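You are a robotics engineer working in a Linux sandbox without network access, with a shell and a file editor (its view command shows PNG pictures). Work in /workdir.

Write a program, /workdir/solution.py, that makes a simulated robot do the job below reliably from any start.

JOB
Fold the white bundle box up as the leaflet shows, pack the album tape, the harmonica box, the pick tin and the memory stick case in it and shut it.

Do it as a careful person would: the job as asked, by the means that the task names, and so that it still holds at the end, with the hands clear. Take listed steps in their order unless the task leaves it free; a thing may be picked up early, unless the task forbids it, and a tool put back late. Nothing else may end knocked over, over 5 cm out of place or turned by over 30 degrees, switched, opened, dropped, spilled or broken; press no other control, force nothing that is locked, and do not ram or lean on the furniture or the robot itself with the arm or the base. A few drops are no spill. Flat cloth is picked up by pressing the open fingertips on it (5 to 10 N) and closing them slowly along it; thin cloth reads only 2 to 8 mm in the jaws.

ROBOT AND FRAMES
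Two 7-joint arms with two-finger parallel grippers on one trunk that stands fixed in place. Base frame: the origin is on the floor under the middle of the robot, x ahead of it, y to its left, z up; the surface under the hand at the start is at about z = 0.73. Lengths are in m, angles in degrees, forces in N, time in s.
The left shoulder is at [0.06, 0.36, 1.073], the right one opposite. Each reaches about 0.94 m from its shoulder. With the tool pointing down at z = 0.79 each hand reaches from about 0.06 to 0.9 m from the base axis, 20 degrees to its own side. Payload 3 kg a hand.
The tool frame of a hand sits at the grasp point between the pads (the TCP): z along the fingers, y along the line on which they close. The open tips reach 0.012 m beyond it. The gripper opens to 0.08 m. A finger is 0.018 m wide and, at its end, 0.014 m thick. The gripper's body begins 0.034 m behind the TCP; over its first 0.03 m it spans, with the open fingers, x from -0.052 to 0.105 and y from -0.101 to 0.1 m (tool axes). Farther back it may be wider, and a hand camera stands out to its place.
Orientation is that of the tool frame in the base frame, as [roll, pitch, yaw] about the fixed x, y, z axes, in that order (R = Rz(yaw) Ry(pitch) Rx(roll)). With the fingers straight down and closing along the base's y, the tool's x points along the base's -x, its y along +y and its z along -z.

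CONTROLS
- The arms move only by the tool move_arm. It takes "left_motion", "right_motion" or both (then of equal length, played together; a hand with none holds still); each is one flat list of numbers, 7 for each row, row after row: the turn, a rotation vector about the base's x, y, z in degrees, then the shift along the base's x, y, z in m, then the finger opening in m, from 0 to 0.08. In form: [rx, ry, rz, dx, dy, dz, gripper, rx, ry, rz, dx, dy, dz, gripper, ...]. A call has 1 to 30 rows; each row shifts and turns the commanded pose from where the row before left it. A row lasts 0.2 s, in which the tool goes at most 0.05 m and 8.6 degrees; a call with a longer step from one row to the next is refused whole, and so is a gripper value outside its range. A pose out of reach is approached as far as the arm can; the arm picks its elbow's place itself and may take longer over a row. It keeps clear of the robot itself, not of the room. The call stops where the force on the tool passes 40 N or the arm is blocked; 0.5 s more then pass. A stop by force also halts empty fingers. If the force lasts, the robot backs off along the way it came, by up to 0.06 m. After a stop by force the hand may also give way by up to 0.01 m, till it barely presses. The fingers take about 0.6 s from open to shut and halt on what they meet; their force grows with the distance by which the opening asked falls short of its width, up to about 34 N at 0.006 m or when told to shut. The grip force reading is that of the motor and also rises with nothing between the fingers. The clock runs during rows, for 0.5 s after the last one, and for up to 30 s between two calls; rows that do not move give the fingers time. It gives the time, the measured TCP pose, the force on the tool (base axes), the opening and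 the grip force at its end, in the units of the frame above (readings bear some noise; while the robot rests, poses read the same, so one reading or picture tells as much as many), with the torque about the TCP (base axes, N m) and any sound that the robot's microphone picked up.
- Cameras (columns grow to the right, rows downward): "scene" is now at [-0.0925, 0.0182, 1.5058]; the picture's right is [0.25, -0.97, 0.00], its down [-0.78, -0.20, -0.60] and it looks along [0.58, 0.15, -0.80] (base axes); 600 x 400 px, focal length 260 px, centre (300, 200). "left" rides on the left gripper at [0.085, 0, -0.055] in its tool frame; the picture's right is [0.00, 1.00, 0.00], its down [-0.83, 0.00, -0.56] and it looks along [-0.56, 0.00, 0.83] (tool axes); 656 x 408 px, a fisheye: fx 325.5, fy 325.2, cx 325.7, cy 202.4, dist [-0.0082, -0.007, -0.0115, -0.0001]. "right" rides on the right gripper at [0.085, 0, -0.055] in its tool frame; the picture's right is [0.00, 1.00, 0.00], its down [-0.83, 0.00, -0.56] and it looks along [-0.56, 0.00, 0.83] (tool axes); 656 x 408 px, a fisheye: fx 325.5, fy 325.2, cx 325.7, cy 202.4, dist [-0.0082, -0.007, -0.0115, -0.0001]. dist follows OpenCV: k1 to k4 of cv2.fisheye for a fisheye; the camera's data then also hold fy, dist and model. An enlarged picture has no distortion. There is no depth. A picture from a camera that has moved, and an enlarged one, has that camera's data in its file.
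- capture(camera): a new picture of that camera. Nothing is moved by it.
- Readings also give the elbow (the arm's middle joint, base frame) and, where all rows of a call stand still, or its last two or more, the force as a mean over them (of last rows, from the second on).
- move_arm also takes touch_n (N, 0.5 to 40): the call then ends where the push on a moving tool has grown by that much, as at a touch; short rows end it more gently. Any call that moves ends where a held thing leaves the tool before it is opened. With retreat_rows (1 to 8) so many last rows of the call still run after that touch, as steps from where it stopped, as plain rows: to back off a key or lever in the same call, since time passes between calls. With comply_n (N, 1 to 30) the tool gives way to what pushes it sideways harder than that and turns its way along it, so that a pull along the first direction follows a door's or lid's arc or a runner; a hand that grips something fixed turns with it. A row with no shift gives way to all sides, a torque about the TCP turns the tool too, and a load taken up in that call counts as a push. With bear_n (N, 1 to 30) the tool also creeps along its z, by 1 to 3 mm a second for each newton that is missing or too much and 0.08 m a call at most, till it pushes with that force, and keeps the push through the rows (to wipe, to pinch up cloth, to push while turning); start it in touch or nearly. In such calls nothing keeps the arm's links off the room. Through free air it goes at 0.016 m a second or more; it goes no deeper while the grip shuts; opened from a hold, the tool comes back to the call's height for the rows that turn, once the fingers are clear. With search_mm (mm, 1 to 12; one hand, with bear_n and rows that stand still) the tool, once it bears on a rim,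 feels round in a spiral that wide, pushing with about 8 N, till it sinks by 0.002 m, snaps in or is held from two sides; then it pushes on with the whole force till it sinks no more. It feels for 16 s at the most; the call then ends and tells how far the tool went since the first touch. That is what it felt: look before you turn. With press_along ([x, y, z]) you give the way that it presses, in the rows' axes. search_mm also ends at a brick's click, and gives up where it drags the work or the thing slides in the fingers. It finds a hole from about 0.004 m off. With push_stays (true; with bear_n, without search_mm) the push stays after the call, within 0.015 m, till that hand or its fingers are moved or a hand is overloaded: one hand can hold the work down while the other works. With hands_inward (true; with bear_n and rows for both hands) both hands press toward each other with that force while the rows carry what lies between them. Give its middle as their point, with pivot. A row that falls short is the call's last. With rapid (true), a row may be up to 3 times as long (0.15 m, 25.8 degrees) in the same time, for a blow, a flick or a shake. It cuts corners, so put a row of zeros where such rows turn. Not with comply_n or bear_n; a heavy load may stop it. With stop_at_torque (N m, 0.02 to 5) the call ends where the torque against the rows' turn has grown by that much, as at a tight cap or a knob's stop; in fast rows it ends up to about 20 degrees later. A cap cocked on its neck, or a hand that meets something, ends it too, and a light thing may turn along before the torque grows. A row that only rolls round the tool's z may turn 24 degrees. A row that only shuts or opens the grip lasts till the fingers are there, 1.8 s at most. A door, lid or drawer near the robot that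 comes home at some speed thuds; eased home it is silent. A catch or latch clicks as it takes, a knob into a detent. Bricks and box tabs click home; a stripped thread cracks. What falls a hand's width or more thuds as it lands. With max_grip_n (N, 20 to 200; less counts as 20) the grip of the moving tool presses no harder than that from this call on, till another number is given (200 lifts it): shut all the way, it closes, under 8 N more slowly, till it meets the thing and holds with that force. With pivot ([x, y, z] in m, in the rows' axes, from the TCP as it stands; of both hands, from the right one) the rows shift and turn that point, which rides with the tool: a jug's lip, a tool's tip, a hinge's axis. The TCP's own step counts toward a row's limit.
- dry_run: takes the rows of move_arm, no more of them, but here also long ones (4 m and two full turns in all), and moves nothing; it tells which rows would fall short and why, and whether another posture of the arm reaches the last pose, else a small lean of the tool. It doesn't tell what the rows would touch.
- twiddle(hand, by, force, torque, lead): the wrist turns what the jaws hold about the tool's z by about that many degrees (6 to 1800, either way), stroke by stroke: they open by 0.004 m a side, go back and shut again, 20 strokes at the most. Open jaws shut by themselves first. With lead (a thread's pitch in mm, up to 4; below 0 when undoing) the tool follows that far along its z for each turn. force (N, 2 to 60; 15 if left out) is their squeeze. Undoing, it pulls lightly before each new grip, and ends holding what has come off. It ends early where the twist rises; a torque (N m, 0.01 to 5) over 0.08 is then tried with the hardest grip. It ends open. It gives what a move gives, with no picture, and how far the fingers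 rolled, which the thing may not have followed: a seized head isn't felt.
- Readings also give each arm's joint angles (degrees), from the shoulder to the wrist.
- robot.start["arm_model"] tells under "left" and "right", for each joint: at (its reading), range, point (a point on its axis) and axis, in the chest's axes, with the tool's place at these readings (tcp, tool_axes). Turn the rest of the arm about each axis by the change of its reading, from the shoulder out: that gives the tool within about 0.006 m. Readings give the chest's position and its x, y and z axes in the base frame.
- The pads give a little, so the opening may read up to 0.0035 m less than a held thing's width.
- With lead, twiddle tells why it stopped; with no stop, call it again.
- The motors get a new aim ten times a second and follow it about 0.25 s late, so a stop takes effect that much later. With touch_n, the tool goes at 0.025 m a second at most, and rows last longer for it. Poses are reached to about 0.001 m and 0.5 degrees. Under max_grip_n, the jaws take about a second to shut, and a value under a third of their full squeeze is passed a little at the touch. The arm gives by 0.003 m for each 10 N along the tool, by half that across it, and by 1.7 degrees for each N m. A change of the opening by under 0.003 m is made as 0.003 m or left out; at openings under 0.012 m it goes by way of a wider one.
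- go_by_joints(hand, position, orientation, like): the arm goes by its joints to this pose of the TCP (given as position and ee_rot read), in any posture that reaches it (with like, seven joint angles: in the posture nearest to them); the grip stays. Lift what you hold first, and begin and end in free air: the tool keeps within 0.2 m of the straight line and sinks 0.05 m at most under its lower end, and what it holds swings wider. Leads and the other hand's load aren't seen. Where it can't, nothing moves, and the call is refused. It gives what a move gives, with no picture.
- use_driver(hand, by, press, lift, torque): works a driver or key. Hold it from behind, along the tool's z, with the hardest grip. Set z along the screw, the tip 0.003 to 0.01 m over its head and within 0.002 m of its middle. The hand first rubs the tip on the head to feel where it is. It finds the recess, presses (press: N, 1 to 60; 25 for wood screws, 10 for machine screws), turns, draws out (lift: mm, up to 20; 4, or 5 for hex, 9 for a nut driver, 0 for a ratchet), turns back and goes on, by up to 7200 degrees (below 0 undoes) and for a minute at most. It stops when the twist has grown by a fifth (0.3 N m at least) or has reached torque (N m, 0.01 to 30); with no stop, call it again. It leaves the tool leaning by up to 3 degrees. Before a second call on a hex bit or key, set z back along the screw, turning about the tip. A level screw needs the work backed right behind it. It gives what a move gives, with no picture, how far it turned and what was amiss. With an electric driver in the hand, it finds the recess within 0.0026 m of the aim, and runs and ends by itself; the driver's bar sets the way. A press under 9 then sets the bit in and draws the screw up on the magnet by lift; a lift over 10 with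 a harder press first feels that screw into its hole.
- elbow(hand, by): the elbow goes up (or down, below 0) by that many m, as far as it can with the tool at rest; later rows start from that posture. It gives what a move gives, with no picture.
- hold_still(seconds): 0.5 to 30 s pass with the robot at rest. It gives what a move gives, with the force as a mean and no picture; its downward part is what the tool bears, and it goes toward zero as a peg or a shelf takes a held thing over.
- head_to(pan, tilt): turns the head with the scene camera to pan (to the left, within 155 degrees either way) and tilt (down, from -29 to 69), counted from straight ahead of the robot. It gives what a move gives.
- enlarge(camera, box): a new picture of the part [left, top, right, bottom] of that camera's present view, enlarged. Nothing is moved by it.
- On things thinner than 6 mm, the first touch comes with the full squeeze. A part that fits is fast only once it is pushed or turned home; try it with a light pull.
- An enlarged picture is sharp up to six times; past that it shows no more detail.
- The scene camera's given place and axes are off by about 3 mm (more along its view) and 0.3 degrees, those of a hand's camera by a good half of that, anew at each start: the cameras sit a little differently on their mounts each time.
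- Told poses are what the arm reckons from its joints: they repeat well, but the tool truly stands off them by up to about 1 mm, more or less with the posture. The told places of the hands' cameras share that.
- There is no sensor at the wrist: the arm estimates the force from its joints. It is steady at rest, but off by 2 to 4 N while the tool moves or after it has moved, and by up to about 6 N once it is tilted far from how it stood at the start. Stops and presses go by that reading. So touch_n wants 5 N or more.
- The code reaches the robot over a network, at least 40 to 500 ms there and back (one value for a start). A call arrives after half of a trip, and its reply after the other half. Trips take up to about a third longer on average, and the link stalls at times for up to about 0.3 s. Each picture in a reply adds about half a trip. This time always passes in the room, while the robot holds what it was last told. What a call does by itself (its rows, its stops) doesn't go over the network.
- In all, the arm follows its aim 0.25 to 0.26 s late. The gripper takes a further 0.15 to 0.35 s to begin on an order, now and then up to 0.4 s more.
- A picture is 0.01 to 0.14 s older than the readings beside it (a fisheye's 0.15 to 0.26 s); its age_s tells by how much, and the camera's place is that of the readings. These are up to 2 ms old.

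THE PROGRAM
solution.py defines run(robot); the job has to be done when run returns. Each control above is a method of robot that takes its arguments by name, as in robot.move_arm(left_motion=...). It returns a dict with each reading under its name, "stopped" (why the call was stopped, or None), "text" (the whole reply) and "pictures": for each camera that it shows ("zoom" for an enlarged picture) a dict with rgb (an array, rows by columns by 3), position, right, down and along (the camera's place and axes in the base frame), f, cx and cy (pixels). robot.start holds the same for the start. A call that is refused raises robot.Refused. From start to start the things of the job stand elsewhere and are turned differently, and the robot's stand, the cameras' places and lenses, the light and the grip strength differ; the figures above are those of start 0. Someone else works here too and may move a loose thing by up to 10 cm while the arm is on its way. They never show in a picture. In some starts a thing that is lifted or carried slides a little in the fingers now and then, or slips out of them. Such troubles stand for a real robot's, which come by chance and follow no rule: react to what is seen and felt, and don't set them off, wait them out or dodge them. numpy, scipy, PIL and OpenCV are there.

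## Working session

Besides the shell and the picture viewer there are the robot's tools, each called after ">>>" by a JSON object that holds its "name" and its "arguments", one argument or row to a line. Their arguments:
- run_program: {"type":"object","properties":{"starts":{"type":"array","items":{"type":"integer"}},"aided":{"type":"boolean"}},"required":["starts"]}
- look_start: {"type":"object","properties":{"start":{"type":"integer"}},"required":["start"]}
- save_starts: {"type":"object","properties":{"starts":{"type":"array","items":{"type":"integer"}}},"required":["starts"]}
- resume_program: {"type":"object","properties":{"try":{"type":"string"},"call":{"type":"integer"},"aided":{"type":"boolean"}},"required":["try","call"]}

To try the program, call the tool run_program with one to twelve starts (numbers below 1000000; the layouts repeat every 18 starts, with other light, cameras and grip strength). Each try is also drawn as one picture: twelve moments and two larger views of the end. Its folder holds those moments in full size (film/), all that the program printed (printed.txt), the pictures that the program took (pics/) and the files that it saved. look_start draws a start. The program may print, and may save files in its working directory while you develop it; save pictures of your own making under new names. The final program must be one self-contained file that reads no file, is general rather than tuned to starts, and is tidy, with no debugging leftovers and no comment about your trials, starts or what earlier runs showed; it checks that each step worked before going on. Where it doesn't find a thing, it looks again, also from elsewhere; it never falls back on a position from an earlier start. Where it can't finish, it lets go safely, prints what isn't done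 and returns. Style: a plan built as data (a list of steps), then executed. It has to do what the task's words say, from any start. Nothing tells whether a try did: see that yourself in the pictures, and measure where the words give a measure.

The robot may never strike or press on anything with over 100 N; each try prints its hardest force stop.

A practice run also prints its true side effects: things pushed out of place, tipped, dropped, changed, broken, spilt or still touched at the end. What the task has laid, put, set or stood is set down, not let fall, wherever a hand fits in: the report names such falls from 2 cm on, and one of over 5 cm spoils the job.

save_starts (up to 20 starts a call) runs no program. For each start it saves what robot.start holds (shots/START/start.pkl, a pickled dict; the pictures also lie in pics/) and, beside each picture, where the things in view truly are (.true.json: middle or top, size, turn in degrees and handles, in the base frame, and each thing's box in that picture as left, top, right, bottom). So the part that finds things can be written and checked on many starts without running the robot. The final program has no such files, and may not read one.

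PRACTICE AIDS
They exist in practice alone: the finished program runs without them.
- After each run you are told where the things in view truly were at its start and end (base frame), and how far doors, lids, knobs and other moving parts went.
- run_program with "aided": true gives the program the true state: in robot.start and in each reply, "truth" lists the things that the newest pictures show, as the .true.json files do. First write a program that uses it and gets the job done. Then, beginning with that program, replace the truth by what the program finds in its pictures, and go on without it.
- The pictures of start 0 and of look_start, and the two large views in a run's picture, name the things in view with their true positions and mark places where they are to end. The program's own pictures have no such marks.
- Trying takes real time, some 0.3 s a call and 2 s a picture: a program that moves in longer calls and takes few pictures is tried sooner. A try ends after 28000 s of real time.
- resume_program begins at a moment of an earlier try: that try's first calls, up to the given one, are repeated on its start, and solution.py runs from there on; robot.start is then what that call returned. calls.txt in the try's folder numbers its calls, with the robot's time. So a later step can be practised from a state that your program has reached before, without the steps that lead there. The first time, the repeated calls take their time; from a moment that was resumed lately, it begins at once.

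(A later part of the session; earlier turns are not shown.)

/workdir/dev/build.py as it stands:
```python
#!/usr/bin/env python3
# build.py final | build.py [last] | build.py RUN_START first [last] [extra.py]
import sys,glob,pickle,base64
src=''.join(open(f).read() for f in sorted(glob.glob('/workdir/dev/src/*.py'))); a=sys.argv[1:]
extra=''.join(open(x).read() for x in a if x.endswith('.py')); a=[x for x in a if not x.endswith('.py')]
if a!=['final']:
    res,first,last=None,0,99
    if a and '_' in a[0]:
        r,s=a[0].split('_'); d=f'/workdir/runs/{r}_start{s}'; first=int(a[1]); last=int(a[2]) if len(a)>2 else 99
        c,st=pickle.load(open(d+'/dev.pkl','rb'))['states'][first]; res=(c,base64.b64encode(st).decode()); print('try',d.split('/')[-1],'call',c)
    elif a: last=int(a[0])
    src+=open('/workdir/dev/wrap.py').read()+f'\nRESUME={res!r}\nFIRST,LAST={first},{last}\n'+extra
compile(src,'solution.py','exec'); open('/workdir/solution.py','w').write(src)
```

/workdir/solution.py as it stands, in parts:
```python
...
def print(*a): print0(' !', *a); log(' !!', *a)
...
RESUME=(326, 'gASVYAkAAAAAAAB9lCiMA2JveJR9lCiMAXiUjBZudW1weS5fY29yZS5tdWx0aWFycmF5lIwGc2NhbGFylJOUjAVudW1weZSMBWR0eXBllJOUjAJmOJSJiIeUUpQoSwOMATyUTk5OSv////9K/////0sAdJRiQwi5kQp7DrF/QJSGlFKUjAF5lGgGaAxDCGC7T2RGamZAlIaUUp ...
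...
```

```bash
cd /workdir/dev; export OMP_NUM_THREADS=1; python3 build.py final; cp ../solution.py final_v5.py; rm -rf src_v5; cp -r src src_v5; python3 - <<'EOF'
import ast,re
s=open('/workdir/solution.py').read()
print(len(s.splitlines()),'lines; long:',[i+1 for i,l in enumerate(s.splitlines()) if len(l)>120],'triple blanks:',len(re.findall(r'\n\n\n\n',s)))
t=ast.parse(s)
defs=[n.name for n in ast.walk(t) if isinstance(n,(ast.FunctionDef,ast.ClassDef))]
defs+=[x.id for n in t.body if isinstance(n,ast.Assign) for tt in n.targets for x in ast.walk(tt) if isinstance(x,ast.Name)]
print('unused:',[d for d in defs if len(re.findall(r'\b'+d+r'\b',s))<2])
print([l for l in s.splitlines() if re.search(r'open\(|truth|pickle|RESUME|start\s*\d|debug|trial',l)])
EOF
```

```text
1580 lines; long: [] triple blanks: 0
unused: []
[]
```

>>> {"name": "run_program", "arguments": {
  "starts": [264,265,266,267,268,269,270,271,272,273,274,275]
}}

```text
start 264: the program ran to its end; ended at 755 s after 351 calls; force stops 0; side effects: none; picture: runs/153_start264/film.png
truly, at the start (base frame, m): white bundle box middle [0.576, 0.251, 0.731], turned 30.0 degrees; album tape middle [0.553, -0.226, 0.773], turned -174.0 degrees; white bundle box inside top [0.575, 0.253, 0.733], turned 30.0 degrees; harmonica box middle [0.543, -0.136, 0.751], turned -174.0 degrees; pick tin middle [0.585, -0.047, 0.748], turned -174.0 degrees; memory stick case middle [0.49, -0.056, 0.747], turned -174.0 degrees; bundle goods board middle [0.543, -0.131, 0.742], turned -174.0 degrees; white bundle box left side middle [0.461, 0.185, 0.731], turned to 0.0 degrees (shut 90.0, open 0.0); white bundle box front wall middle [0.632, 0.154, 0.731], turned to -0.0 degrees (shut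 90.0, open 0.0); white bundle box left front ear middle [0.518, 0.088, 0.731], turned to -0.0 degrees (shut 90.0, open 0.0); white bundle box back wall middle [0.52, 0.348, 0.731], turned to -0.0 degrees (shut 90.0, open 0.0); white bundle box left back ear middle [0.406, 0.282, 0.731], turned to 0.0 degrees (shut 90.0, open 0.0); white bundle box wall top middle [0.646, 0.129, 0.731], turned to -0.0 degrees (shut 90.0, open 0.0); white bundle box inner wall middle [0.66, 0.104, 0.731], turned to -0.0 degrees (shut 90.0, open 0.0); white bundle box right side middle [0.69, 0.317, 0.731], turned to 0.0 degrees (shut 90.0, open 0.0); white bundle box right front ear middle [0.746, 0.219, 0.731], turned to -0.0 degrees (shut 90.0, open 0.0)
truly, at the end (base frame, m): white bundle box wall top middle [0.534, 0.052, 0.782], turned to 91.6 degrees (shut 90.0, open 0.0); white bundle box lid middle [0.527, 0.143, 0.781], turned to 93.4 degrees (shut 90.0, open 0.0); white bundle box back wall middle [0.521, 0.223, 0.757], turned to 87.6 degrees (shut 90.0, open 0.0); white bundle box front wall middle [0.534, 0.049, 0.757], turned to 89.4 degrees (shut 90.0, open 0.0); white bundle box inner wall middle [0.534, 0.056, 0.757], turned to 87.6 degrees (shut 90.0, open 0.0); white bundle box lid flap middle [0.534, 0.061, 0.758], turned to 86.3 degrees (shut 90.0, open 0.0); bundle goods board middle [0.543, -0.131, 0.742], turned -174.0 degrees; white bundle box left front ear middle [0.457, 0.046, 0.757], turned to 89.6 degrees (shut 90.0, open 0.0); white bundle box left lid wing middle [0.426, 0.132, 0.761], turned to 91.7 degrees (shut 90.0, open 0.0); white bundle box left side middle [0.422, 0.127, 0.757], turned to 90.1 degrees (shut 90.0, open 0.0); white bundle box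 right side middle [0.634, 0.144, 0.757], turned to 89.4 degrees (shut 90.0, open 0.0); box leaflet middle [0.871, 0.269, 0.863], turned -91.0 degrees
truly, parts that move: white bundle box left side turns from 90 (shut) to 0 (open) degrees: 0 at the start, -0.2 to 142.5 on the way, 90.1 at the end; white bundle box front wall turns from 90 (shut) to 0 (open) degrees: -0 at the start, -0.1 to 91.1 on the way, 89.4 at the end; white bundle box left front ear turns from 90 (shut) to 0 (open) degrees: -0 at the start, -13.6 to 172 on the way, 89.6 at the end; white bundle box back wall turns from 90 (shut) to 0 (open) degrees: -0 at the start, -0.1 to 90.5 on the way, 87.6 at the end; white bundle box left back ear turns from 90 (shut) to 0 (open) degrees: 0 at the start, -13.8 to 161.1 on the way, 89.5 at the end; white bundle box wall top turns from 90 (shut) to 0 (open) degrees: -0 at the start, -0 to 96.7 on the way, 91.6 at the end; white bundle box inner wall turns from 90 (shut) to 0 (open) degrees: -0 at the start, -0 to 111.9 on the way, 87.6 at the end; white bundle box right side turns from 90 (shut) to 0 (open) degrees: 0 at the start, 0 to 137.4 on the way, 89.4 at the end
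The box is folded, packed and shut.

start 265: the program ran to its end; ended at 620 s after 348 calls; force stops 0; side effects: none; picture: runs/153_start265/film.png
truly, at the start (base frame, m): white bundle box middle [0.508, 0.153, 0.731], turned 32.0 degrees; album tape middle [0.606, -0.226, 0.773], turned -92.0 degrees; white bundle box inside top [0.507, 0.155, 0.733], turned 32.0 degrees; harmonica box middle [0.516, -0.224, 0.751], turned -92.0 degrees; pick tin middle [0.433, -0.172, 0.748], turned -92.0 degrees; memory stick case middle [0.43, -0.267, 0.747], turned -92.0 degrees; box leaflet middle [0.804, 0.138, 0.863], turned -90.0 degrees; white bundle box right front ear middle [0.679, 0.127, 0.731], turned to -0.0 degrees (shut 90.0, open 0.0); white bundle box right side middle [0.62, 0.223, 0.731], turned to 0.0 degrees (shut 90.0, open 0.0); white bundle box front wall middle [0.567, 0.058, 0.731], turned to -0.0 degrees (shut 90.0, open 0.0); white bundle box wall top middle [0.582, 0.033, 0.731], turned to -0.0 degrees (shut 90.0, open 0.0); white bundle box inner wall middle [0.597, 0.009, 0.731], turned to -0.0 degrees (shut 90.0, open 0.0); bundle goods board middle [0.511, -0.224, 0.742], turned -92.0 degrees; white bundle box right back ear middle [0.562, 0.318, 0.731], turned to 0.0 degrees (shut 90.0, open 0.0); white bundle box back wall middle [0.449, 0.249, 0.731], turned to -0.0 degrees (shut 90.0, open 0.0); white bundle box left front ear middle [0.455, -0.012, 0.731], turned to -0.0 degrees (shut 90.0, open 0.0)
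truly, at the end (base frame, m): white bundle box wall top middle [0.525, -0.086, 0.782], turned to 92.4 degrees (shut 90.0, open 0.0); white bundle box lid middle [0.516, 0.005, 0.78], turned to 94.1 degrees (shut 90.0, open 0.0); white bundle box back wall middle [0.508, 0.085, 0.757], turned to 87.7 degrees (shut 90.0, open 0.0); bundle goods board middle [0.511, -0.224, 0.742], turned -92.0 degrees; white bundle box front wall middle [0.525, -0.089, 0.757], turned to 89.4 degrees (shut 90.0, open 0.0); white bundle box inner wall middle [0.524, -0.082, 0.757], turned to 86.8 degrees (shut 90.0, open 0.0); white bundle box lid flap middle [0.524, -0.077, 0.756], turned to 85.7 degrees (shut 90.0, open 0.0); white bundle box left back ear middle [0.43, 0.073, 0.757], turned to 89.5 degrees (shut 90.0, open 0.0); white bundle box left front ear middle [0.448, -0.093, 0.757], turned to 89.6 degrees (shut 90.0, open 0.0); white bundle box left lid wing middle [0.414, -0.008, 0.76], turned to 89.3 degrees (shut 90.0, open 0.0); white bundle box left side middle [0.41, -0.013, 0.757], turned to 89.8 degrees (shut 90.0, open 0.0); white bundle box right side middle [0.623, 0.008, 0.757], turned to 89.5 degrees (shut 90.0, open 0.0); box leaflet middle [0.804, 0.138, 0.863], turned -90.0 degrees
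truly, parts that move: white bundle box right front ear turns from 90 (shut) to 0 (open) degrees: -0 at the start, -4.2 to 172 on the way, 89.6 at the end; white bundle box right side turns from 90 (shut) to 0 (open) degrees: 0 at the start, 0 to 137.4 on the way, 89.5 at the end; white bundle box front wall turns from 90 (shut) to 0 (open) degrees: -0 at the start, -0.1 to 91 on the way, 89.4 at the end; white bundle box wall top turns from 90 (shut) to 0 (open) degrees: -0 at the start, -0 to 97.7 on the way, 92.4 at the end; white bundle box inner wall turns from 90 (shut) to 0 (open) degrees: -0 at the start, -0 to 111.5 on the way, 86.8 at the end; white bundle box right back ear turns from 90 (shut) to 0 (open) degrees: 0 at the start, -4.4 to 162.7 on the way, 89.4 at the end; white bundle box back wall turns from 90 (shut) to 0 (open) degrees: -0 at the start, -0.1 to 90.5 on the way, 87.7 at the end; white bundle box left front ear turns from 90 (shut) to 0 (open) degrees: -0 at the start, -15.4 to 172 on the way, 89.6 at the end
The box is folded, packed and shut.

start 266: the program ran to its end; ended at 669 s after 345 calls; force stops 0; side effects: none; picture: runs/153_start266/film.png
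truly, at the start (base frame, m): white bundle box middle [0.514, 0.218, 0.731], turned 2.0 degrees; album tape middle [0.64, -0.198, 0.773], turned -87.0 degrees; white bundle box inside top [0.514, 0.219, 0.733], turned 2.0 degrees; harmonica box middle [0.55, -0.202, 0.751], turned -87.0 degrees; pick tin middle [0.462, -0.156, 0.748], turned -87.0 degrees; memory stick case middle [0.467, -0.251, 0.747], turned -87.0 degrees; white bundle box front wall middle [0.518, 0.105, 0.731], turned to -0.0 degrees (shut 90.0, open 0.0); white bundle box right side middle [0.646, 0.222, 0.731], turned to 0.0 degrees (shut 90.0, open 0.0); white bundle box wall top middle [0.519, 0.077, 0.731], turned to -0.0 degrees (shut 90.0, open 0.0); white bundle box right front ear middle [0.65, 0.11, 0.731], turned to -0.0 degrees (shut 90.0, open 0.0); white bundle box back wall middle [0.51, 0.33, 0.731], turned to -0.0 degrees (shut 90.0, open 0.0); white bundle box inner wall middle [0.52, 0.048, 0.731], turned to -0.0 degrees (shut 90.0, open 0.0); white bundle box left side middle [0.382, 0.213, 0.731], turned to 0.0 degrees (shut 90.0, open 0.0); bundle goods board middle [0.545, -0.202, 0.742], turned -87.0 degrees; white bundle box right back ear middle [0.642, 0.334, 0.731], turned to 0.0 degrees (shut 90.0, open 0.0); white bundle box left front ear middle [0.386, 0.101, 0.731], turned to -0.0 degrees (shut 90.0, open 0.0)
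truly, at the end (base frame, m): white bundle box wall top middle [0.518, -0.059, 0.782], turned to 91.7 degrees (shut 90.0, open 0.0); white bundle box lid middle [0.511, 0.032, 0.779], turned to 94.6 degrees (shut 90.0, open 0.0); white bundle box back wall middle [0.505, 0.112, 0.757], turned to 87.7 degrees (shut 90.0, open 0.0); white bundle box front wall middle [0.519, -0.062, 0.757], turned to 89.4 degrees (shut 90.0, open 0.0); bundle goods board middle [0.545, -0.202, 0.742], turned -87.0 degrees; white bundle box inner wall middle [0.518, -0.055, 0.757], turned to 87.5 degrees (shut 90.0, open 0.0); white bundle box lid flap middle [0.518, -0.05, 0.755], turned to 85.1 degrees (shut 90.0, open 0.0); white bundle box left front ear middle [0.442, -0.065, 0.757], turned to 89.6 degrees (shut 90.0, open 0.0); white bundle box left lid wing middle [0.409, 0.021, 0.759], turned to 89.0 degrees (shut 90.0, open 0.0); white bundle box left side middle [0.406, 0.016, 0.757], turned to 90.0 degrees (shut 90.0, open 0.0); white bundle box right side middle [0.618, 0.033, 0.757], turned to 89.6 degrees (shut 90.0, open 0.0); box leaflet middle [0.828, 0.206, 0.863], turned -93.0 degrees
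truly, parts that move: white bundle box front wall turns from 90 (shut) to 0 (open) degrees: -0 at the start, -0.1 to 91.1 on the way, 89.4 at the end; white bundle box right side turns from 90 (shut) to 0 (open) degrees: 0 at the start, 0 to 136.3 on the way, 89.6 at the end; white bundle box wall top turns from 90 (shut) to 0 (open) degrees: -0 at the start, -0 to 97.7 on the way, 91.7 at the end; white bundle box right front ear turns from 90 (shut) to 0 (open) degrees: -0 at the start, -2.6 to 171.4 on the way, 89.6 at the end; white bundle box back wall turns from 90 (shut) to 0 (open) degrees: -0 at the start, -0.2 to 90.5 on the way, 87.7 at the end; white bundle box inner wall turns from 90 (shut) to 0 (open) degrees: -0 at the start, -0 to 109.7 on the way, 87.5 at the end; white bundle box left side turns from 90 (shut) to 0 (open) degrees: 0 at the start, 0 to 141.8 on the way, 90 at the end; white bundle box right back ear turns from 90 (shut) to 0 (open) degrees: 0 at the start, -2.7 to 165.5 on the way, 89.5 at the end
The box is folded, packed and shut.

start 267: the program ran to its end; ended at 730 s after 344 calls; force stops 0; side effects: none; picture: runs/153_start267/film.png
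truly, at the start (base frame, m): white bundle box middle [0.521, 0.223, 0.731], turned 8.0 degrees; album tape middle [0.452, -0.217, 0.773], turned -180.0 degrees; white bundle box inside top [0.521, 0.225, 0.733], turned 8.0 degrees; harmonica box middle [0.452, -0.127, 0.751], turned -180.0 degrees; pick tin middle [0.502, -0.042, 0.748], turned -180.0 degrees; memory stick case middle [0.407, -0.042, 0.747], turned -180.0 degrees; white bundle box back wall middle [0.507, 0.334, 0.731], turned to -0.0 degrees (shut 90.0, open 0.0); white bundle box right side middle [0.652, 0.24, 0.731], turned to 0.0 degrees (shut 90.0, open 0.0); white bundle box right back ear middle [0.637, 0.351, 0.731], turned to 0.0 degrees (shut 90.0, open 0.0); box leaflet middle [0.803, 0.289, 0.863], turned -94.0 degrees; white bundle box front wall middle [0.536, 0.112, 0.731], turned to -0.0 degrees (shut 90.0, open 0.0); bundle goods board middle [0.452, -0.122, 0.742], turned -180.0 degrees; white bundle box right front ear middle [0.667, 0.129, 0.731], turned to -0.0 degrees (shut 90.0, open 0.0); white bundle box left side middle [0.39, 0.205, 0.731], turned to 0.0 degrees (shut 90.0, open 0.0); white bundle box lid middle [0.493, 0.44, 0.731], turned to 0.0 degrees (shut 90.0, open 0.0); white bundle box wall top middle [0.54, 0.083, 0.731], turned to -0.0 degrees (shut 90.0, open 0.0)
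truly, at the end (base frame, m): white bundle box wall top middle [0.518, 0.055, 0.782], turned to 91.5 degrees (shut 90.0, open 0.0); white bundle box lid middle [0.511, 0.145, 0.78], turned to 93.4 degrees (shut 90.0, open 0.0); white bundle box back wall middle [0.504, 0.225, 0.757], turned to 88.3 degrees (shut 90.0, open 0.0); white bundle box front wall middle [0.518, 0.052, 0.757], turned to 89.4 degrees (shut 90.0, open 0.0); white bundle box inner wall middle [0.518, 0.059, 0.757], turned to 87.7 degrees (shut 90.0, open 0.0); white bundle box lid flap middle [0.517, 0.063, 0.757], turned to 86.5 degrees (shut 90.0, open 0.0); white bundle box left back ear middle [0.427, 0.215, 0.757], turned to 89.5 degrees (shut 90.0, open 0.0); white bundle box left front ear middle [0.441, 0.049, 0.757], turned to 89.6 degrees (shut 90.0, open 0.0); bundle goods board middle [0.452, -0.122, 0.742], turned -180.0 degrees; white bundle box left lid wing middle [0.411, 0.134, 0.76], turned to 93.7 degrees (shut 90.0, open 0.0); white bundle box left side middle [0.405, 0.129, 0.757], turned to 90.1 degrees (shut 90.0, open 0.0); white bundle box right side middle [0.618, 0.147, 0.757], turned to 89.5 degrees (shut 90.0, open 0.0); box leaflet middle [0.803, 0.289, 0.863], turned -94.0 degrees
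truly, parts that move: white bundle box back wall turns from 90 (shut) to 0 (open) degrees: -0 at the start, -0.1 to 90.5 on the way, 88.3 at the end; white bundle box right side turns from 90 (shut) to 0 (open) degrees: 0 at the start, 0 to 136.6 on the way, 89.5 at the end; white bundle box right back ear turns from 90 (shut) to 0 (open) degrees: 0 at the start, -3.1 to 164 on the way, 89.5 at the end; white bundle box front wall turns from 90 (shut) to 0 (open) degrees: -0 at the start, -0.1 to 91.1 on the way, 89.4 at the end; white bundle box right front ear turns from 90 (shut) to 0 (open) degrees: -0 at the start, -3 to 172 on the way, 89.6 at the end; white bundle box left side turns from 90 (shut) to 0 (open) degrees: 0 at the start, 0 to 142.6 on the way, 90.1 at the end; white bundle box lid turns from 90 (shut) to 0 (open) degrees: 0 at the start, -0.7 to 93.4 on the way, 93.4 at the end; white bundle box wall top turns from 90 (shut) to 0 (open) degrees: -0 at the start, -0 to 96.6 on the way, 91.5 at the end
The box is folded, packed and shut.

start 268: the program ran to its end; ended at 589 s after 349 calls; force stops 1, the hardest at 40 N; side effects: none; picture: runs/153_start268/film.png
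truly, at the start (base frame, m): white bundle box middle [0.446, 0.137, 0.731], turned -15.0 degrees; album tape middle [0.573, -0.195, 0.773], turned -87.0 degrees; white bundle box inside top [0.446, 0.139, 0.733], turned -15.0 degrees; harmonica box middle [0.483, -0.2, 0.751], turned -87.0 degrees; pick tin middle [0.396, -0.154, 0.748], turned -87.0 degrees; memory stick case middle [0.4, -0.249, 0.747], turned -87.0 degrees; white bundle box right side middle [0.574, 0.103, 0.731], turned to 0.0 degrees (shut 90.0, open 0.0); white bundle box right back ear middle [0.602, 0.211, 0.731], turned to 0.0 degrees (shut 90.0, open 0.0); white bundle box right front ear middle [0.544, -0.006, 0.731], turned to -0.0 degrees (shut 90.0, open 0.0); white bundle box back wall middle [0.475, 0.246, 0.731], turned to -0.0 degrees (shut 90.0, open 0.0); bundle goods board middle [0.478, -0.2, 0.742], turned -87.0 degrees; white bundle box front wall middle [0.417, 0.029, 0.731], turned to -0.0 degrees (shut 90.0, open 0.0); white bundle box wall top middle [0.409, 0.001, 0.731], turned to -0.0 degrees (shut 90.0, open 0.0); white bundle box inner wall middle [0.402, -0.027, 0.731], turned to -0.0 degrees (shut 90.0, open 0.0); box leaflet middle [0.827, 0.139, 0.863], turned -87.0 degrees; white bundle box right lid wing middle [0.621, 0.321, 0.731], turned to 0.0 degrees (shut 90.0, open 0.0)
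truly, at the end (base frame, m): white bundle box middle [0.52, 0.021, 0.731], turned 4.0 degrees; white bundle box wall top middle [0.526, -0.063, 0.782], turned to 92.3 degrees (shut 90.0, open 0.0); white bundle box lid middle [0.52, 0.028, 0.781], turned to 93.5 degrees (shut 90.0, open 0.0); white bundle box back wall middle [0.514, 0.108, 0.757], turned to 87.6 degrees (shut 90.0, open 0.0); white bundle box front wall middle [0.526, -0.066, 0.757], turned to 89.4 degrees (shut 90.0, open 0.0); bundle goods board middle [0.478, -0.2, 0.742], turned -87.0 degrees; white bundle box inner wall middle [0.525, -0.059, 0.757], turned to 86.9 degrees (shut 90.0, open 0.0); white bundle box lid flap middle [0.525, -0.054, 0.758], turned to 86.2 degrees (shut 90.0, open 0.0); white bundle box left front ear middle [0.449, -0.068, 0.757], turned to 89.6 degrees (shut 90.0, open 0.0); white bundle box left lid wing middle [0.419, 0.018, 0.761], turned to 91.9 degrees (shut 90.0, open 0.0); white bundle box left side middle [0.414, 0.014, 0.757], turned to 90.3 degrees (shut 90.0, open 0.0); white bundle box right side middle [0.627, 0.028, 0.757], turned to 89.5 degrees (shut 90.0, open 0.0); box leaflet middle [0.827, 0.139, 0.863], turned -87.0 degrees
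truly, parts that move: white bundle box right side turns from 90 (shut) to 0 (open) degrees: 0 at the start, 0 to 135.7 on the way, 89.5 at the end; white bundle box right back ear turns from 90 (shut) to 0 (open) degrees: 0 at the start, -1.8 to 163.4 on the way, 89.4 at the end; white bundle box right front ear turns from 90 (shut) to 0 (open) degrees: -0 at the start, -1.7 to 172 on the way, 89.6 at the end; white bundle box back wall turns from 90 (shut) to 0 (open) degrees: -0 at the start, -0.1 to 90.5 on the way, 87.6 at the end; white bundle box front wall turns from 90 (shut) to 0 (open) degrees: -0 at the start, -0.1 to 91.1 on the way, 89.4 at the end; white bundle box wall top turns from 90 (shut) to 0 (open) degrees: -0 at the start, -0 to 97.9 on the way, 92.3 at the end; white bundle box inner wall turns from 90 (shut) to 0 (open) degrees: -0 at the start, -0 to 111.2 on the way, 86.9 at the end; white bundle box right lid wing turns from 90 (shut) to 0 (open) degrees: 0 at the start, 0 to 167.5 on the way, 98 at the end
The box is folded, packed and shut.

start 269: the program ran to its end; ended at 720 s after 374 calls; force stops 0; side effects: none; picture: runs/153_start269/film.png
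truly, at the start (base frame, m): white bundle box middle [0.559, 0.189, 0.731], turned 19.0 degrees; album tape middle [0.688, -0.122, 0.773], turned -79.0 degrees; white bundle box inside top [0.558, 0.191, 0.733], turned 19.0 degrees; harmonica box middle [0.6, -0.139, 0.751], turned -79.0 degrees; pick tin middle [0.507, -0.106, 0.748], turned -79.0 degrees; memory stick case middle [0.525, -0.199, 0.747], turned -79.0 degrees; bundle goods board middle [0.595, -0.14, 0.742], turned -79.0 degrees; white bundle box left side middle [0.434, 0.145, 0.731], turned to 0.0 degrees (shut 90.0, open 0.0); white bundle box front wall middle [0.596, 0.083, 0.731], turned to -0.0 degrees (shut 90.0, open 0.0); white bundle box back wall middle [0.521, 0.295, 0.731], turned to -0.0 degrees (shut 90.0, open 0.0); white bundle box wall top middle [0.606, 0.056, 0.731], turned to -0.0 degrees (shut 90.0, open 0.0); white bundle box left front ear middle [0.472, 0.039, 0.731], turned to -0.0 degrees (shut 90.0, open 0.0); white bundle box left back ear middle [0.397, 0.251, 0.731], turned to 0.0 degrees (shut 90.0, open 0.0); white bundle box right side middle [0.683, 0.233, 0.731], turned to 0.0 degrees (shut 90.0, open 0.0); white bundle box inner wall middle [0.615, 0.029, 0.731], turned to -0.0 degrees (shut 90.0, open 0.0); white bundle box right front ear middle [0.72, 0.127, 0.731], turned to -0.0 degrees (shut 90.0, open 0.0)
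truly, at the end (base frame, m): white bundle box middle [0.529, 0.101, 0.731], turned 6.0 degrees; white bundle box wall top middle [0.539, 0.019, 0.782], turned to 91.9 degrees (shut 90.0, open 0.0); white bundle box lid middle [0.528, 0.109, 0.781], turned to 93.2 degrees (shut 90.0, open 0.0); white bundle box back wall middle [0.519, 0.189, 0.757], turned to 87.6 degrees (shut 90.0, open 0.0); white bundle box front wall middle [0.539, 0.015, 0.757], turned to 89.4 degrees (shut 90.0, open 0.0); white bundle box inner wall middle [0.538, 0.022, 0.757], turned to 87.3 degrees (shut 90.0, open 0.0); white bundle box lid flap middle [0.538, 0.027, 0.759], turned to 86.5 degrees (shut 90.0, open 0.0); white bundle box left back ear middle [0.442, 0.176, 0.757], turned to 89.5 degrees (shut 90.0, open 0.0); bundle goods board middle [0.595, -0.14, 0.742], turned -79.0 degrees; white bundle box left front ear middle [0.462, 0.01, 0.757], turned to 89.6 degrees (shut 90.0, open 0.0); white bundle box left lid wing middle [0.428, 0.094, 0.761], turned to 91.2 degrees (shut 90.0, open 0.0); white bundle box left side middle [0.423, 0.089, 0.757], turned to 89.9 degrees (shut 90.0, open 0.0); white bundle box right side middle [0.635, 0.114, 0.757], turned to 89.4 degrees (shut 90.0, open 0.0); box leaflet middle [0.918, 0.283, 0.863], turned -83.0 degrees
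truly, parts that move: white bundle box left side turns from 90 (shut) to 0 (open) degrees: 0 at the start, 0 to 141.7 on the way, 89.9 at the end; white bundle box front wall turns from 90 (shut) to 0 (open) degrees: -0 at the start, -0 to 91 on the way, 89.4 at the end; white bundle box back wall turns from 90 (shut) to 0 (open) degrees: -0 at the start, -0.1 to 90.5 on the way, 87.6 at the end; white bundle box wall top turns from 90 (shut) to 0 (open) degrees: -0 at the start, -0 to 98.1 on the way, 91.9 at the end; white bundle box left front ear turns from 90 (shut) to 0 (open) degrees: -0 at the start, -11.9 to 172 on the way, 89.6 at the end; white bundle box left back ear turns from 90 (shut) to 0 (open) degrees: 0 at the start, -12.1 to 159.5 on the way, 89.5 at the end; white bundle box right side turns from 90 (shut) to 0 (open) degrees: 0 at the start, 0 to 135 on the way, 89.4 at the end; white bundle box inner wall turns from 90 (shut) to 0 (open) degrees: -0 at the start, -0 to 111.1 on the way, 87.3 at the end
pack the harmonica box: stopped in row 6 (right hand): the held thing left the tool; the commanded pose is now the measured one
pack the pick tin: stopped in row 4 (right hand): the held thing left the tool; the commanded pose is now the measured one
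The box is folded, packed and shut.

start 270: the program ran to its end; ended at 639 s after 351 calls; force stops 0; side effects: none; picture: runs/153_start270/film.png
truly, at the start (base frame, m): white bundle box middle [0.558, 0.235, 0.731], turned 19.0 degrees; album tape middle [0.609, -0.096, 0.773], turned -91.0 degrees; white bundle box inside top [0.558, 0.237, 0.733], turned 19.0 degrees; harmonica box middle [0.519, -0.093, 0.751], turned -91.0 degrees; pick tin middle [0.435, -0.041, 0.748], turned -91.0 degrees; memory stick case middle [0.433, -0.136, 0.747], turned -91.0 degrees; white bundle box left side middle [0.433, 0.192, 0.731], turned to 0.0 degrees (shut 90.0, open 0.0); white bundle box left back ear middle [0.397, 0.298, 0.731], turned to 0.0 degrees (shut 90.0, open 0.0); white bundle box back wall middle [0.522, 0.341, 0.731], turned to -0.0 degrees (shut 90.0, open 0.0); bundle goods board middle [0.514, -0.093, 0.742], turned -91.0 degrees; white bundle box left front ear middle [0.47, 0.086, 0.731], turned to -0.0 degrees (shut 90.0, open 0.0); white bundle box left lid wing middle [0.371, 0.406, 0.731], turned to 0.0 degrees (shut 90.0, open 0.0); white bundle box front wall middle [0.595, 0.129, 0.731], turned to -0.0 degrees (shut 90.0, open 0.0); white bundle box lid middle [0.487, 0.442, 0.731], turned to 0.0 degrees (shut 90.0, open 0.0); white bundle box wall top middle [0.604, 0.101, 0.731], turned to -0.0 degrees (shut 90.0, open 0.0); white bundle box right side middle [0.683, 0.278, 0.731], turned to 0.0 degrees (shut 90.0, open 0.0)
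truly, at the end (base frame, m): white bundle box middle [0.503, 0.132, 0.731], turned 5.0 degrees; white bundle box wall top middle [0.51, 0.048, 0.782], turned to 91.3 degrees (shut 90.0, open 0.0); white bundle box lid middle [0.502, 0.139, 0.78], turned to 93.8 degrees (shut 90.0, open 0.0); white bundle box back wall middle [0.496, 0.219, 0.757], turned to 87.7 degrees (shut 90.0, open 0.0); white bundle box front wall middle [0.51, 0.045, 0.757], turned to 89.4 degrees (shut 90.0, open 0.0); bundle goods board middle [0.514, -0.093, 0.742], turned -91.0 degrees; white bundle box inner wall middle [0.509, 0.052, 0.757], turned to 87.9 degrees (shut 90.0, open 0.0); white bundle box lid flap middle [0.509, 0.057, 0.757], turned to 86.0 degrees (shut 90.0, open 0.0); white bundle box left back ear middle [0.418, 0.208, 0.757], turned to 89.5 degrees (shut 90.0, open 0.0); white bundle box left front ear middle [0.433, 0.042, 0.757], turned to 89.6 degrees (shut 90.0, open 0.0); white bundle box left lid wing middle [0.401, 0.127, 0.761], turned to 90.3 degrees (shut 90.0, open 0.0); white bundle box right side middle [0.609, 0.14, 0.757], turned to 89.5 degrees (shut 90.0, open 0.0); white bundle box left side middle [0.397, 0.123, 0.757], turned to 90.0 degrees (shut 90.0, open 0.0); box leaflet middle [0.872, 0.237, 0.863], turned -86.0 degrees
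truly, parts that move: white bundle box left side turns from 90 (shut) to 0 (open) degrees: 0 at the start, -0.1 to 143.1 on the way, 90 at the end; white bundle box left back ear turns from 90 (shut) to 0 (open) degrees: 0 at the start, -15 to 161.5 on the way, 89.5 at the end; white bundle box back wall turns from 90 (shut) to 0 (open) degrees: -0 at the start, -0.2 to 90.5 on the way, 87.7 at the end; white bundle box left front ear turns from 90 (shut) to 0 (open) degrees: -0 at the start, -14.8 to 172 on the way, 89.6 at the end; white bundle box left lid wing turns from 90 (shut) to 0 (open) degrees: 0 at the start, 0 to 156.9 on the way, 90.3 at the end; white bundle box front wall turns from 90 (shut) to 0 (open) degrees: -0 at the start, -0.1 to 91.1 on the way, 89.4 at the end; white bundle box lid turns from 90 (shut) to 0 (open) degrees: 0 at the start, -0.8 to 93.8 on the way, 93.8 at the end; white bundle box wall top turns from 90 (shut) to 0 (open) degrees: -0 at the start, -0 to 97.8 on the way, 91.3 at the end
The box is folded, packed and shut.

start 271: the program ran to its end; ended at 644 s after 356 calls; force stops 0; side effects: none; picture: runs/153_start271/film.png
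truly, at the start (base frame, m): white bundle box middle [0.453, 0.217, 0.731], turned 16.0 degrees; album tape middle [0.547, -0.146, 0.773], turned -92.0 degrees; white bundle box inside top [0.453, 0.219, 0.733], turned 16.0 degrees; harmonica box middle [0.457, -0.143, 0.751], turned -92.0 degrees; pick tin middle [0.374, -0.091, 0.748], turned -92.0 degrees; memory stick case middle [0.371, -0.186, 0.747], turned -92.0 degrees; box leaflet middle [0.773, 0.246, 0.863], turned -92.0 degrees; white bundle box right side middle [0.58, 0.254, 0.731], turned to 0.0 degrees (shut 90.0, open 0.0); white bundle box right front ear middle [0.612, 0.146, 0.731], turned to -0.0 degrees (shut 90.0, open 0.0); white bundle box right back ear middle [0.549, 0.361, 0.731], turned to 0.0 degrees (shut 90.0, open 0.0); white bundle box front wall middle [0.485, 0.109, 0.731], turned to -0.0 degrees (shut 90.0, open 0.0); white bundle box wall top middle [0.493, 0.082, 0.731], turned to -0.0 degrees (shut 90.0, open 0.0); white bundle box inner wall middle [0.501, 0.054, 0.731], turned to -0.0 degrees (shut 90.0, open 0.0); bundle goods board middle [0.452, -0.143, 0.742], turned -92.0 degrees; white bundle box back wall middle [0.422, 0.325, 0.731], turned to -0.0 degrees (shut 90.0, open 0.0); white bundle box right lid wing middle [0.508, 0.465, 0.731], turned to 0.0 degrees (shut 90.0, open 0.0)
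truly, at the end (base frame, m): white bundle box middle [0.514, 0.069, 0.731], turned 6.0 degrees; white bundle box wall top middle [0.522, -0.014, 0.782], turned to 92.4 degrees (shut 90.0, open 0.0); white bundle box lid middle [0.513, 0.076, 0.78], turned to 94.0 degrees (shut 90.0, open 0.0); white bundle box back wall middle [0.505, 0.156, 0.757], turned to 87.7 degrees (shut 90.0, open 0.0); white bundle box front wall middle [0.523, -0.018, 0.757], turned to 89.4 degrees (shut 90.0, open 0.0); white bundle box inner wall middle [0.522, -0.011, 0.757], turned to 86.8 degrees (shut 90.0, open 0.0); white bundle box lid flap middle [0.521, -0.006, 0.757], turned to 85.7 degrees (shut 90.0, open 0.0); bundle goods board middle [0.452, -0.143, 0.742], turned -92.0 degrees; white bundle box left front ear middle [0.445, -0.022, 0.757], turned to 89.6 degrees (shut 90.0, open 0.0); white bundle box left lid wing middle [0.413, 0.063, 0.76], turned to 92.0 degrees (shut 90.0, open 0.0); white bundle box left side middle [0.408, 0.058, 0.757], turned to 90.1 degrees (shut 90.0, open 0.0); white bundle box right side middle [0.62, 0.079, 0.757], turned to 89.5 degrees (shut 90.0, open 0.0); box leaflet middle [0.773, 0.246, 0.863], turned -92.0 degrees
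truly, parts that move: white bundle box right side turns from 90 (shut) to 0 (open) degrees: 0 at the start, 0 to 137.9 on the way, 89.5 at the end; white bundle box right front ear turns from 90 (shut) to 0 (open) degrees: -0 at the start, -5 to 172 on the way, 89.6 at the end; white bundle box right back ear turns from 90 (shut) to 0 (open) degrees: 0 at the start, -5.1 to 162.7 on the way, 89.4 at the end; white bundle box front wall turns from 90 (shut) to 0 (open) degrees: -0 at the start, -0.1 to 91.1 on the way, 89.4 at the end; white bundle box wall top turns from 90 (shut) to 0 (open) degrees: -0 at the start, -0 to 97.7 on the way, 92.4 at the end; white bundle box inner wall turns from 90 (shut) to 0 (open) degrees: -0 at the start, -0 to 109.8 on the way, 86.8 at the end; white bundle box back wall turns from 90 (shut) to 0 (open) degrees: -0 at the start, -0.1 to 90.5 on the way, 87.7 at the end; white bundle box right lid wing turns from 90 (shut) to 0 (open) degrees: 0 at the start, 0 to 168.5 on the way, 97.9 at the end
raise the far side: the card has sprung back
The box is folded, packed and shut.

start 272: the program ran to its end; ended at 681 s after 348 calls; force stops 0; side effects: none; picture: runs/153_start272/film.png
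truly, at the start (base frame, m): white bundle box middle [0.523, 0.122, 0.731], turned -2.0 degrees; album tape middle [0.591, -0.292, 0.773], turned -99.0 degrees; white bundle box inside top [0.523, 0.123, 0.733], turned -2.0 degrees; harmonica box middle [0.502, -0.277, 0.751], turned -99.0 degrees; pick tin middle [0.426, -0.214, 0.748], turned -99.0 degrees; memory stick case middle [0.411, -0.308, 0.747], turned -99.0 degrees; bundle goods board middle [0.497, -0.276, 0.742], turned -99.0 degrees; white bundle box left front ear middle [0.387, 0.014, 0.731], turned to -0.0 degrees (shut 90.0, open 0.0); white bundle box left side middle [0.391, 0.127, 0.731], turned to 0.0 degrees (shut 90.0, open 0.0); white bundle box front wall middle [0.519, 0.009, 0.731], turned to -0.0 degrees (shut 90.0, open 0.0); white bundle box wall top middle [0.518, -0.019, 0.731], turned to -0.0 degrees (shut 90.0, open 0.0); white bundle box inner wall middle [0.517, -0.048, 0.731], turned to -0.0 degrees (shut 90.0, open 0.0); white bundle box left back ear middle [0.396, 0.238, 0.731], turned to 0.0 degrees (shut 90.0, open 0.0); white bundle box back wall middle [0.528, 0.234, 0.731], turned to -0.0 degrees (shut 90.0, open 0.0); white bundle box right front ear middle [0.651, 0.004, 0.731], turned to -0.0 degrees (shut 90.0, open 0.0); white bundle box right side middle [0.655, 0.117, 0.731], turned to 0.0 degrees (shut 90.0, open 0.0)
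truly, at the end (base frame, m): white bundle box wall top middle [0.52, -0.125, 0.782], turned to 92.2 degrees (shut 90.0, open 0.0); white bundle box back wall middle [0.503, 0.045, 0.757], turned to 88.2 degrees (shut 90.0, open 0.0); white bundle box lid middle [0.511, -0.035, 0.78], turned to 93.5 degrees (shut 90.0, open 0.0); white bundle box front wall middle [0.52, -0.128, 0.757], turned to 89.4 degrees (shut 90.0, open 0.0); white bundle box inner wall middle [0.519, -0.121, 0.757], turned to 87.0 degrees (shut 90.0, open 0.0); bundle goods board middle [0.497, -0.276, 0.742], turned -99.0 degrees; white bundle box lid flap middle [0.519, -0.117, 0.756], turned to 86.3 degrees (shut 90.0, open 0.0); white bundle box left back ear middle [0.426, 0.034, 0.757], turned to 89.5 degrees (shut 90.0, open 0.0); white bundle box left front ear middle [0.443, -0.132, 0.757], turned to 89.6 degrees (shut 90.0, open 0.0); white bundle box left lid wing middle [0.411, -0.048, 0.76], turned to 94.1 degrees (shut 90.0, open 0.0); white bundle box left side middle [0.406, -0.052, 0.757], turned to 89.9 degrees (shut 90.0, open 0.0); white bundle box right side middle [0.618, -0.031, 0.757], turned to 89.5 degrees (shut 90.0, open 0.0); box leaflet middle [0.817, 0.106, 0.863], turned -93.0 degrees
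truly, parts that move: white bundle box left front ear turns from 90 (shut) to 0 (open) degrees: -0 at the start, -11.3 to 172 on the way, 89.6 at the end; white bundle box left side turns from 90 (shut) to 0 (open) degrees: 0 at the start, 0 to 141.4 on the way, 89.9 at the end; white bundle box front wall turns from 90 (shut) to 0 (open) degrees: -0 at the start, -0.1 to 91.1 on the way, 89.4 at the end; white bundle box wall top turns from 90 (shut) to 0 (open) degrees: -0 at the start, -0 to 97.3 on the way, 92.2 at the end; white bundle box inner wall turns from 90 (shut) to 0 (open) degrees: -0 at the start, -0 to 111.6 on the way, 87 at the end; white bundle box left back ear turns from 90 (shut) to 0 (open) degrees: 0 at the start, -11.5 to 159.6 on the way, 89.5 at the end; white bundle box back wall turns from 90 (shut) to 0 (open) degrees: -0 at the start, -0.2 to 90.5 on the way, 88.2 at the end; white bundle box right front ear turns from 90 (shut) to 0 (open) degrees: -0 at the start, -3.2 to 172 on the way, 89.6 at the end
The box is folded, packed and shut.

start 273: the program ran to its end; ended at 726 s after 343 calls; force stops 0; side effects: none; picture: runs/153_start273/film.png
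truly, at the start (base frame, m): white bundle box middle [0.45, 0.168, 0.731], turned 13.0 degrees; album tape middle [0.596, -0.163, 0.773], turned -84.0 degrees; white bundle box inside top [0.449, 0.169, 0.733], turned 13.0 degrees; harmonica box middle [0.507, -0.172, 0.751], turned -84.0 degrees; pick tin middle [0.417, -0.132, 0.748], turned -84.0 degrees; memory stick case middle [0.427, -0.226, 0.747], turned -84.0 degrees; white bundle box right side middle [0.579, 0.197, 0.731], turned to 0.0 degrees (shut 90.0, open 0.0); white bundle box right front ear middle [0.603, 0.087, 0.731], turned to -0.0 degrees (shut 90.0, open 0.0); bundle goods board middle [0.502, -0.173, 0.742], turned -84.0 degrees; box leaflet middle [0.81, 0.226, 0.863], turned -79.0 degrees; white bundle box right back ear middle [0.554, 0.306, 0.731], turned to 0.0 degrees (shut 90.0, open 0.0); white bundle box front wall middle [0.474, 0.058, 0.731], turned to -0.0 degrees (shut 90.0, open 0.0); white bundle box wall top middle [0.481, 0.03, 0.731], turned to -0.0 degrees (shut 90.0, open 0.0); white bundle box back wall middle [0.425, 0.277, 0.731], turned to -0.0 degrees (shut 90.0, open 0.0); white bundle box inner wall middle [0.487, 0.002, 0.731], turned to -0.0 degrees (shut 90.0, open 0.0); white bundle box left side middle [0.321, 0.139, 0.731], turned to 0.0 degrees (shut 90.0, open 0.0)
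truly, at the end (base frame, m): white bundle box middle [0.503, 0.052, 0.731], turned 4.0 degrees; white bundle box wall top middle [0.509, -0.031, 0.782], turned to 92.2 degrees (shut 90.0, open 0.0); white bundle box lid middle [0.502, 0.059, 0.78], turned to 94.1 degrees (shut 90.0, open 0.0); white bundle box back wall middle [0.496, 0.14, 0.757], turned to 87.7 degrees (shut 90.0, open 0.0); bundle goods board middle [0.501, -0.173, 0.742], turned -84.0 degrees; white bundle box front wall middle [0.51, -0.034, 0.757], turned to 89.4 degrees (shut 90.0, open 0.0); white bundle box inner wall middle [0.509, -0.027, 0.757], turned to 87.0 degrees (shut 90.0, open 0.0); white bundle box lid flap middle [0.509, -0.023, 0.756], turned to 85.6 degrees (shut 90.0, open 0.0); white bundle box left back ear middle [0.419, 0.129, 0.757], turned to 89.5 degrees (shut 90.0, open 0.0); white bundle box left front ear middle [0.432, -0.037, 0.757], turned to 89.6 degrees (shut 90.0, open 0.0); white bundle box left lid wing middle [0.402, 0.049, 0.76], turned to 93.7 degrees (shut 90.0, open 0.0); white bundle box right side middle [0.609, 0.061, 0.757], turned to 89.6 degrees (shut 90.0, open 0.0); white bundle box left side middle [0.397, 0.044, 0.757], turned to 90.3 degrees (shut 90.0, open 0.0); box leaflet middle [0.81, 0.226, 0.863], turned -79.0 degrees
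truly, parts that move: white bundle box right side turns from 90 (shut) to 0 (open) degrees: 0 at the start, 0 to 136.7 on the way, 89.6 at the end; white bundle box right front ear turns from 90 (shut) to 0 (open) degrees: -0 at the start, -3.1 to 171.5 on the way, 89.6 at the end; white bundle box right back ear turns from 90 (shut) to 0 (open) degrees: 0 at the start, -3.2 to 163.5 on the way, 89.5 at the end; white bundle box front wall turns from 90 (shut) to 0 (open) degrees: -0 at the start, -0.1 to 91 on the way, 89.4 at the end; white bundle box wall top turns from 90 (shut) to 0 (open) degrees: -0 at the start, -0 to 98 on the way, 92.2 at the end; white bundle box back wall turns from 90 (shut) to 0 (open) degrees: -0 at the start, -0.1 to 90.5 on the way, 87.7 at the end; white bundle box inner wall turns from 90 (shut) to 0 (open) degrees: -0 at the start, -0 to 110.4 on the way, 87 at the end; white bundle box left side turns from 90 (shut) to 0 (open) degrees: 0 at the start, 0 to 141.9 on the way, 90.3 at the end
The box is folded, packed and shut.

start 274: the program ran to its end; ended at 588 s after 345 calls; force stops 0; side effects: none; picture: runs/153_start274/film.png
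truly, at the start (base frame, m): white bundle box middle [0.462, 0.224, 0.731], turned 17.0 degrees; album tape middle [0.536, -0.065, 0.773], turned -78.0 degrees; white bundle box inside top [0.461, 0.226, 0.733], turned 17.0 degrees; harmonica box middle [0.448, -0.083, 0.751], turned -78.0 degrees; pick tin middle [0.354, -0.051, 0.748], turned -78.0 degrees; memory stick case middle [0.373, -0.144, 0.747], turned -78.0 degrees; white bundle box back wall middle [0.428, 0.331, 0.731], turned to -0.0 degrees (shut 90.0, open 0.0); white bundle box right side middle [0.588, 0.264, 0.731], turned to 0.0 degrees (shut 90.0, open 0.0); white bundle box front wall middle [0.495, 0.117, 0.731], turned to -0.0 degrees (shut 90.0, open 0.0); bundle goods board middle [0.443, -0.084, 0.742], turned -78.0 degrees; white bundle box left side middle [0.336, 0.184, 0.731], turned to 0.0 degrees (shut 90.0, open 0.0); white bundle box right back ear middle [0.554, 0.37, 0.731], turned to 0.0 degrees (shut 90.0, open 0.0); white bundle box wall top middle [0.504, 0.089, 0.731], turned to -0.0 degrees (shut 90.0, open 0.0); white bundle box left back ear middle [0.302, 0.291, 0.731], turned to 0.0 degrees (shut 90.0, open 0.0); white bundle box right front ear middle [0.621, 0.156, 0.731], turned to -0.0 degrees (shut 90.0, open 0.0); box leaflet middle [0.741, 0.329, 0.863], turned -90.0 degrees
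truly, at the end (base frame, m): white bundle box wall top middle [0.499, 0.079, 0.782], turned to 91.7 degrees (shut 90.0, open 0.0); white bundle box lid middle [0.492, 0.169, 0.779], turned to 94.5 degrees (shut 90.0, open 0.0); white bundle box back wall middle [0.486, 0.249, 0.757], turned to 87.7 degrees (shut 90.0, open 0.0); white bundle box front wall middle [0.5, 0.076, 0.757], turned to 89.4 degrees (shut 90.0, open 0.0); white bundle box inner wall middle [0.499, 0.083, 0.757], turned to 87.5 degrees (shut 90.0, open 0.0); white bundle box lid flap middle [0.499, 0.087, 0.755], turned to 85.2 degrees (shut 90.0, open 0.0); white bundle box left back ear middle [0.408, 0.239, 0.757], turned to 89.5 degrees (shut 90.0, open 0.0); bundle goods board middle [0.442, -0.084, 0.742], turned -78.0 degrees; white bundle box left front ear middle [0.422, 0.073, 0.757], turned to 89.6 degrees (shut 90.0, open 0.0); white bundle box left lid wing middle [0.392, 0.159, 0.759], turned to 94.8 degrees (shut 90.0, open 0.0); white bundle box left side middle [0.387, 0.154, 0.757], turned to 89.9 degrees (shut 90.0, open 0.0); white bundle box right side middle [0.599, 0.171, 0.757], turned to 89.6 degrees (shut 90.0, open 0.0); box leaflet middle [0.741, 0.329, 0.863], turned -90.0 degrees
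truly, parts that move: white bundle box back wall turns from 90 (shut) to 0 (open) degrees: -0 at the start, -0.2 to 90.5 on the way, 87.7 at the end; white bundle box right side turns from 90 (shut) to 0 (open) degrees: 0 at the start, 0 to 137.6 on the way, 89.6 at the end; white bundle box front wall turns from 90 (shut) to 0 (open) degrees: -0 at the start, -0.2 to 91.1 on the way, 89.4 at the end; white bundle box left side turns from 90 (shut) to 0 (open) degrees: 0 at the start, 0 to 142.7 on the way, 89.9 at the end; white bundle box right back ear turns from 90 (shut) to 0 (open) degrees: 0 at the start, -4.6 to 162.2 on the way, 89.5 at the end; white bundle box wall top turns from 90 (shut) to 0 (open) degrees: -0 at the start, -0 to 97.1 on the way, 91.7 at the end; white bundle box left back ear turns from 90 (shut) to 0 (open) degrees: 0 at the start, -14.2 to 161.8 on the way, 89.5 at the end; white bundle box right front ear turns from 90 (shut) to 0 (open) degrees: -0 at the start, -4.5 to 172 on the way, 89.6 at the end
The box is folded, packed and shut.

start 275: the program ran to its end; ended at 659 s after 338 calls; force stops 0; side effects: none; picture: runs/153_start275/film.png
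truly, at the start (base frame, m): white bundle box middle [0.489, 0.069, 0.731], turned 6.0 degrees; album tape middle [0.409, -0.286, 0.773], turned 107.0 degrees; white bundle box inside top [0.489, 0.07, 0.733], turned 6.0 degrees; harmonica box middle [0.496, -0.26, 0.751], turned 107.0 degrees; pick tin middle [0.591, -0.283, 0.748], turned 107.0 degrees; memory stick case middle [0.564, -0.192, 0.747], turned 107.0 degrees; box leaflet middle [0.803, 0.11, 0.863], turned -90.0 degrees; white bundle box right side middle [0.62, 0.083, 0.731], turned to 0.0 degrees (shut 90.0, open 0.0); white bundle box right back ear middle [0.608, 0.194, 0.731], turned to 0.0 degrees (shut 90.0, open 0.0); white bundle box back wall middle [0.477, 0.18, 0.731], turned to -0.0 degrees (shut 90.0, open 0.0); white bundle box right front ear middle [0.633, -0.029, 0.731], turned to -0.0 degrees (shut 90.0, open 0.0); bundle goods board middle [0.5, -0.258, 0.742], turned 107.0 degrees; white bundle box right lid wing middle [0.586, 0.303, 0.731], turned to 0.0 degrees (shut 90.0, open 0.0); white bundle box front wall middle [0.501, -0.043, 0.731], turned to -0.0 degrees (shut 90.0, open 0.0); white bundle box wall top middle [0.505, -0.072, 0.731], turned to -0.0 degrees (shut 90.0, open 0.0); white bundle box lid middle [0.465, 0.287, 0.731], turned to 0.0 degrees (shut 90.0, open 0.0)
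truly, at the end (base frame, m): white bundle box middle [0.502, -0.005, 0.731], turned 5.0 degrees; white bundle box wall top middle [0.509, -0.088, 0.782], turned to 92.3 degrees (shut 90.0, open 0.0); white bundle box lid middle [0.501, 0.002, 0.78], turned to 94.0 degrees (shut 90.0, open 0.0); white bundle box back wall middle [0.494, 0.082, 0.757], turned to 87.9 degrees (shut 90.0, open 0.0); white bundle box front wall middle [0.51, -0.091, 0.757], turned to 89.4 degrees (shut 90.0, open 0.0); white bundle box inner wall middle [0.509, -0.084, 0.757], turned to 86.9 degrees (shut 90.0, open 0.0); white bundle box lid flap middle [0.508, -0.08, 0.756], turned to 85.8 degrees (shut 90.0, open 0.0); white bundle box left back ear middle [0.416, 0.071, 0.757], turned to 89.5 degrees (shut 90.0, open 0.0); bundle goods board middle [0.5, -0.258, 0.742], turned 107.0 degrees; white bundle box left front ear middle [0.432, -0.095, 0.757], turned to 89.6 degrees (shut 90.0, open 0.0); white bundle box left lid wing middle [0.401, -0.01, 0.76], turned to 93.6 degrees (shut 90.0, open 0.0); white bundle box left side middle [0.396, -0.015, 0.757], turned to 90.1 degrees (shut 90.0, open 0.0); white bundle box right side middle [0.608, 0.005, 0.757], turned to 89.5 degrees (shut 90.0, open 0.0); box leaflet middle [0.803, 0.11, 0.863], turned -90.0 degrees
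truly, parts that move: white bundle box right side turns from 90 (shut) to 0 (open) degrees: 0 at the start, 0 to 136.3 on the way, 89.5 at the end; white bundle box right back ear turns from 90 (shut) to 0 (open) degrees: 0 at the start, -2.6 to 162.8 on the way, 89.5 at the end; white bundle box back wall turns from 90 (shut) to 0 (open) degrees: -0 at the start, -0.1 to 90.5 on the way, 87.9 at the end; white bundle box right front ear turns from 90 (shut) to 0 (open) degrees: -0 at the start, -2.5 to 171.3 on the way, 89.6 at the end; white bundle box right lid wing turns from 90 (shut) to 0 (open) degrees: 0 at the start, 0 to 168.4 on the way, 98 at the end; white bundle box front wall turns from 90 (shut) to 0 (open) degrees: -0 at the start, -0.1 to 91 on the way, 89.4 at the end; white bundle box wall top turns from 90 (shut) to 0 (open) degrees: -0 at the start, -0 to 97.8 on the way, 92.3 at the end; white bundle box lid turns from 90 (shut) to 0 (open) degrees: 0 at the start, -0.7 to 94 on the way, 94 at the end
The box is folded, packed and shut.
```

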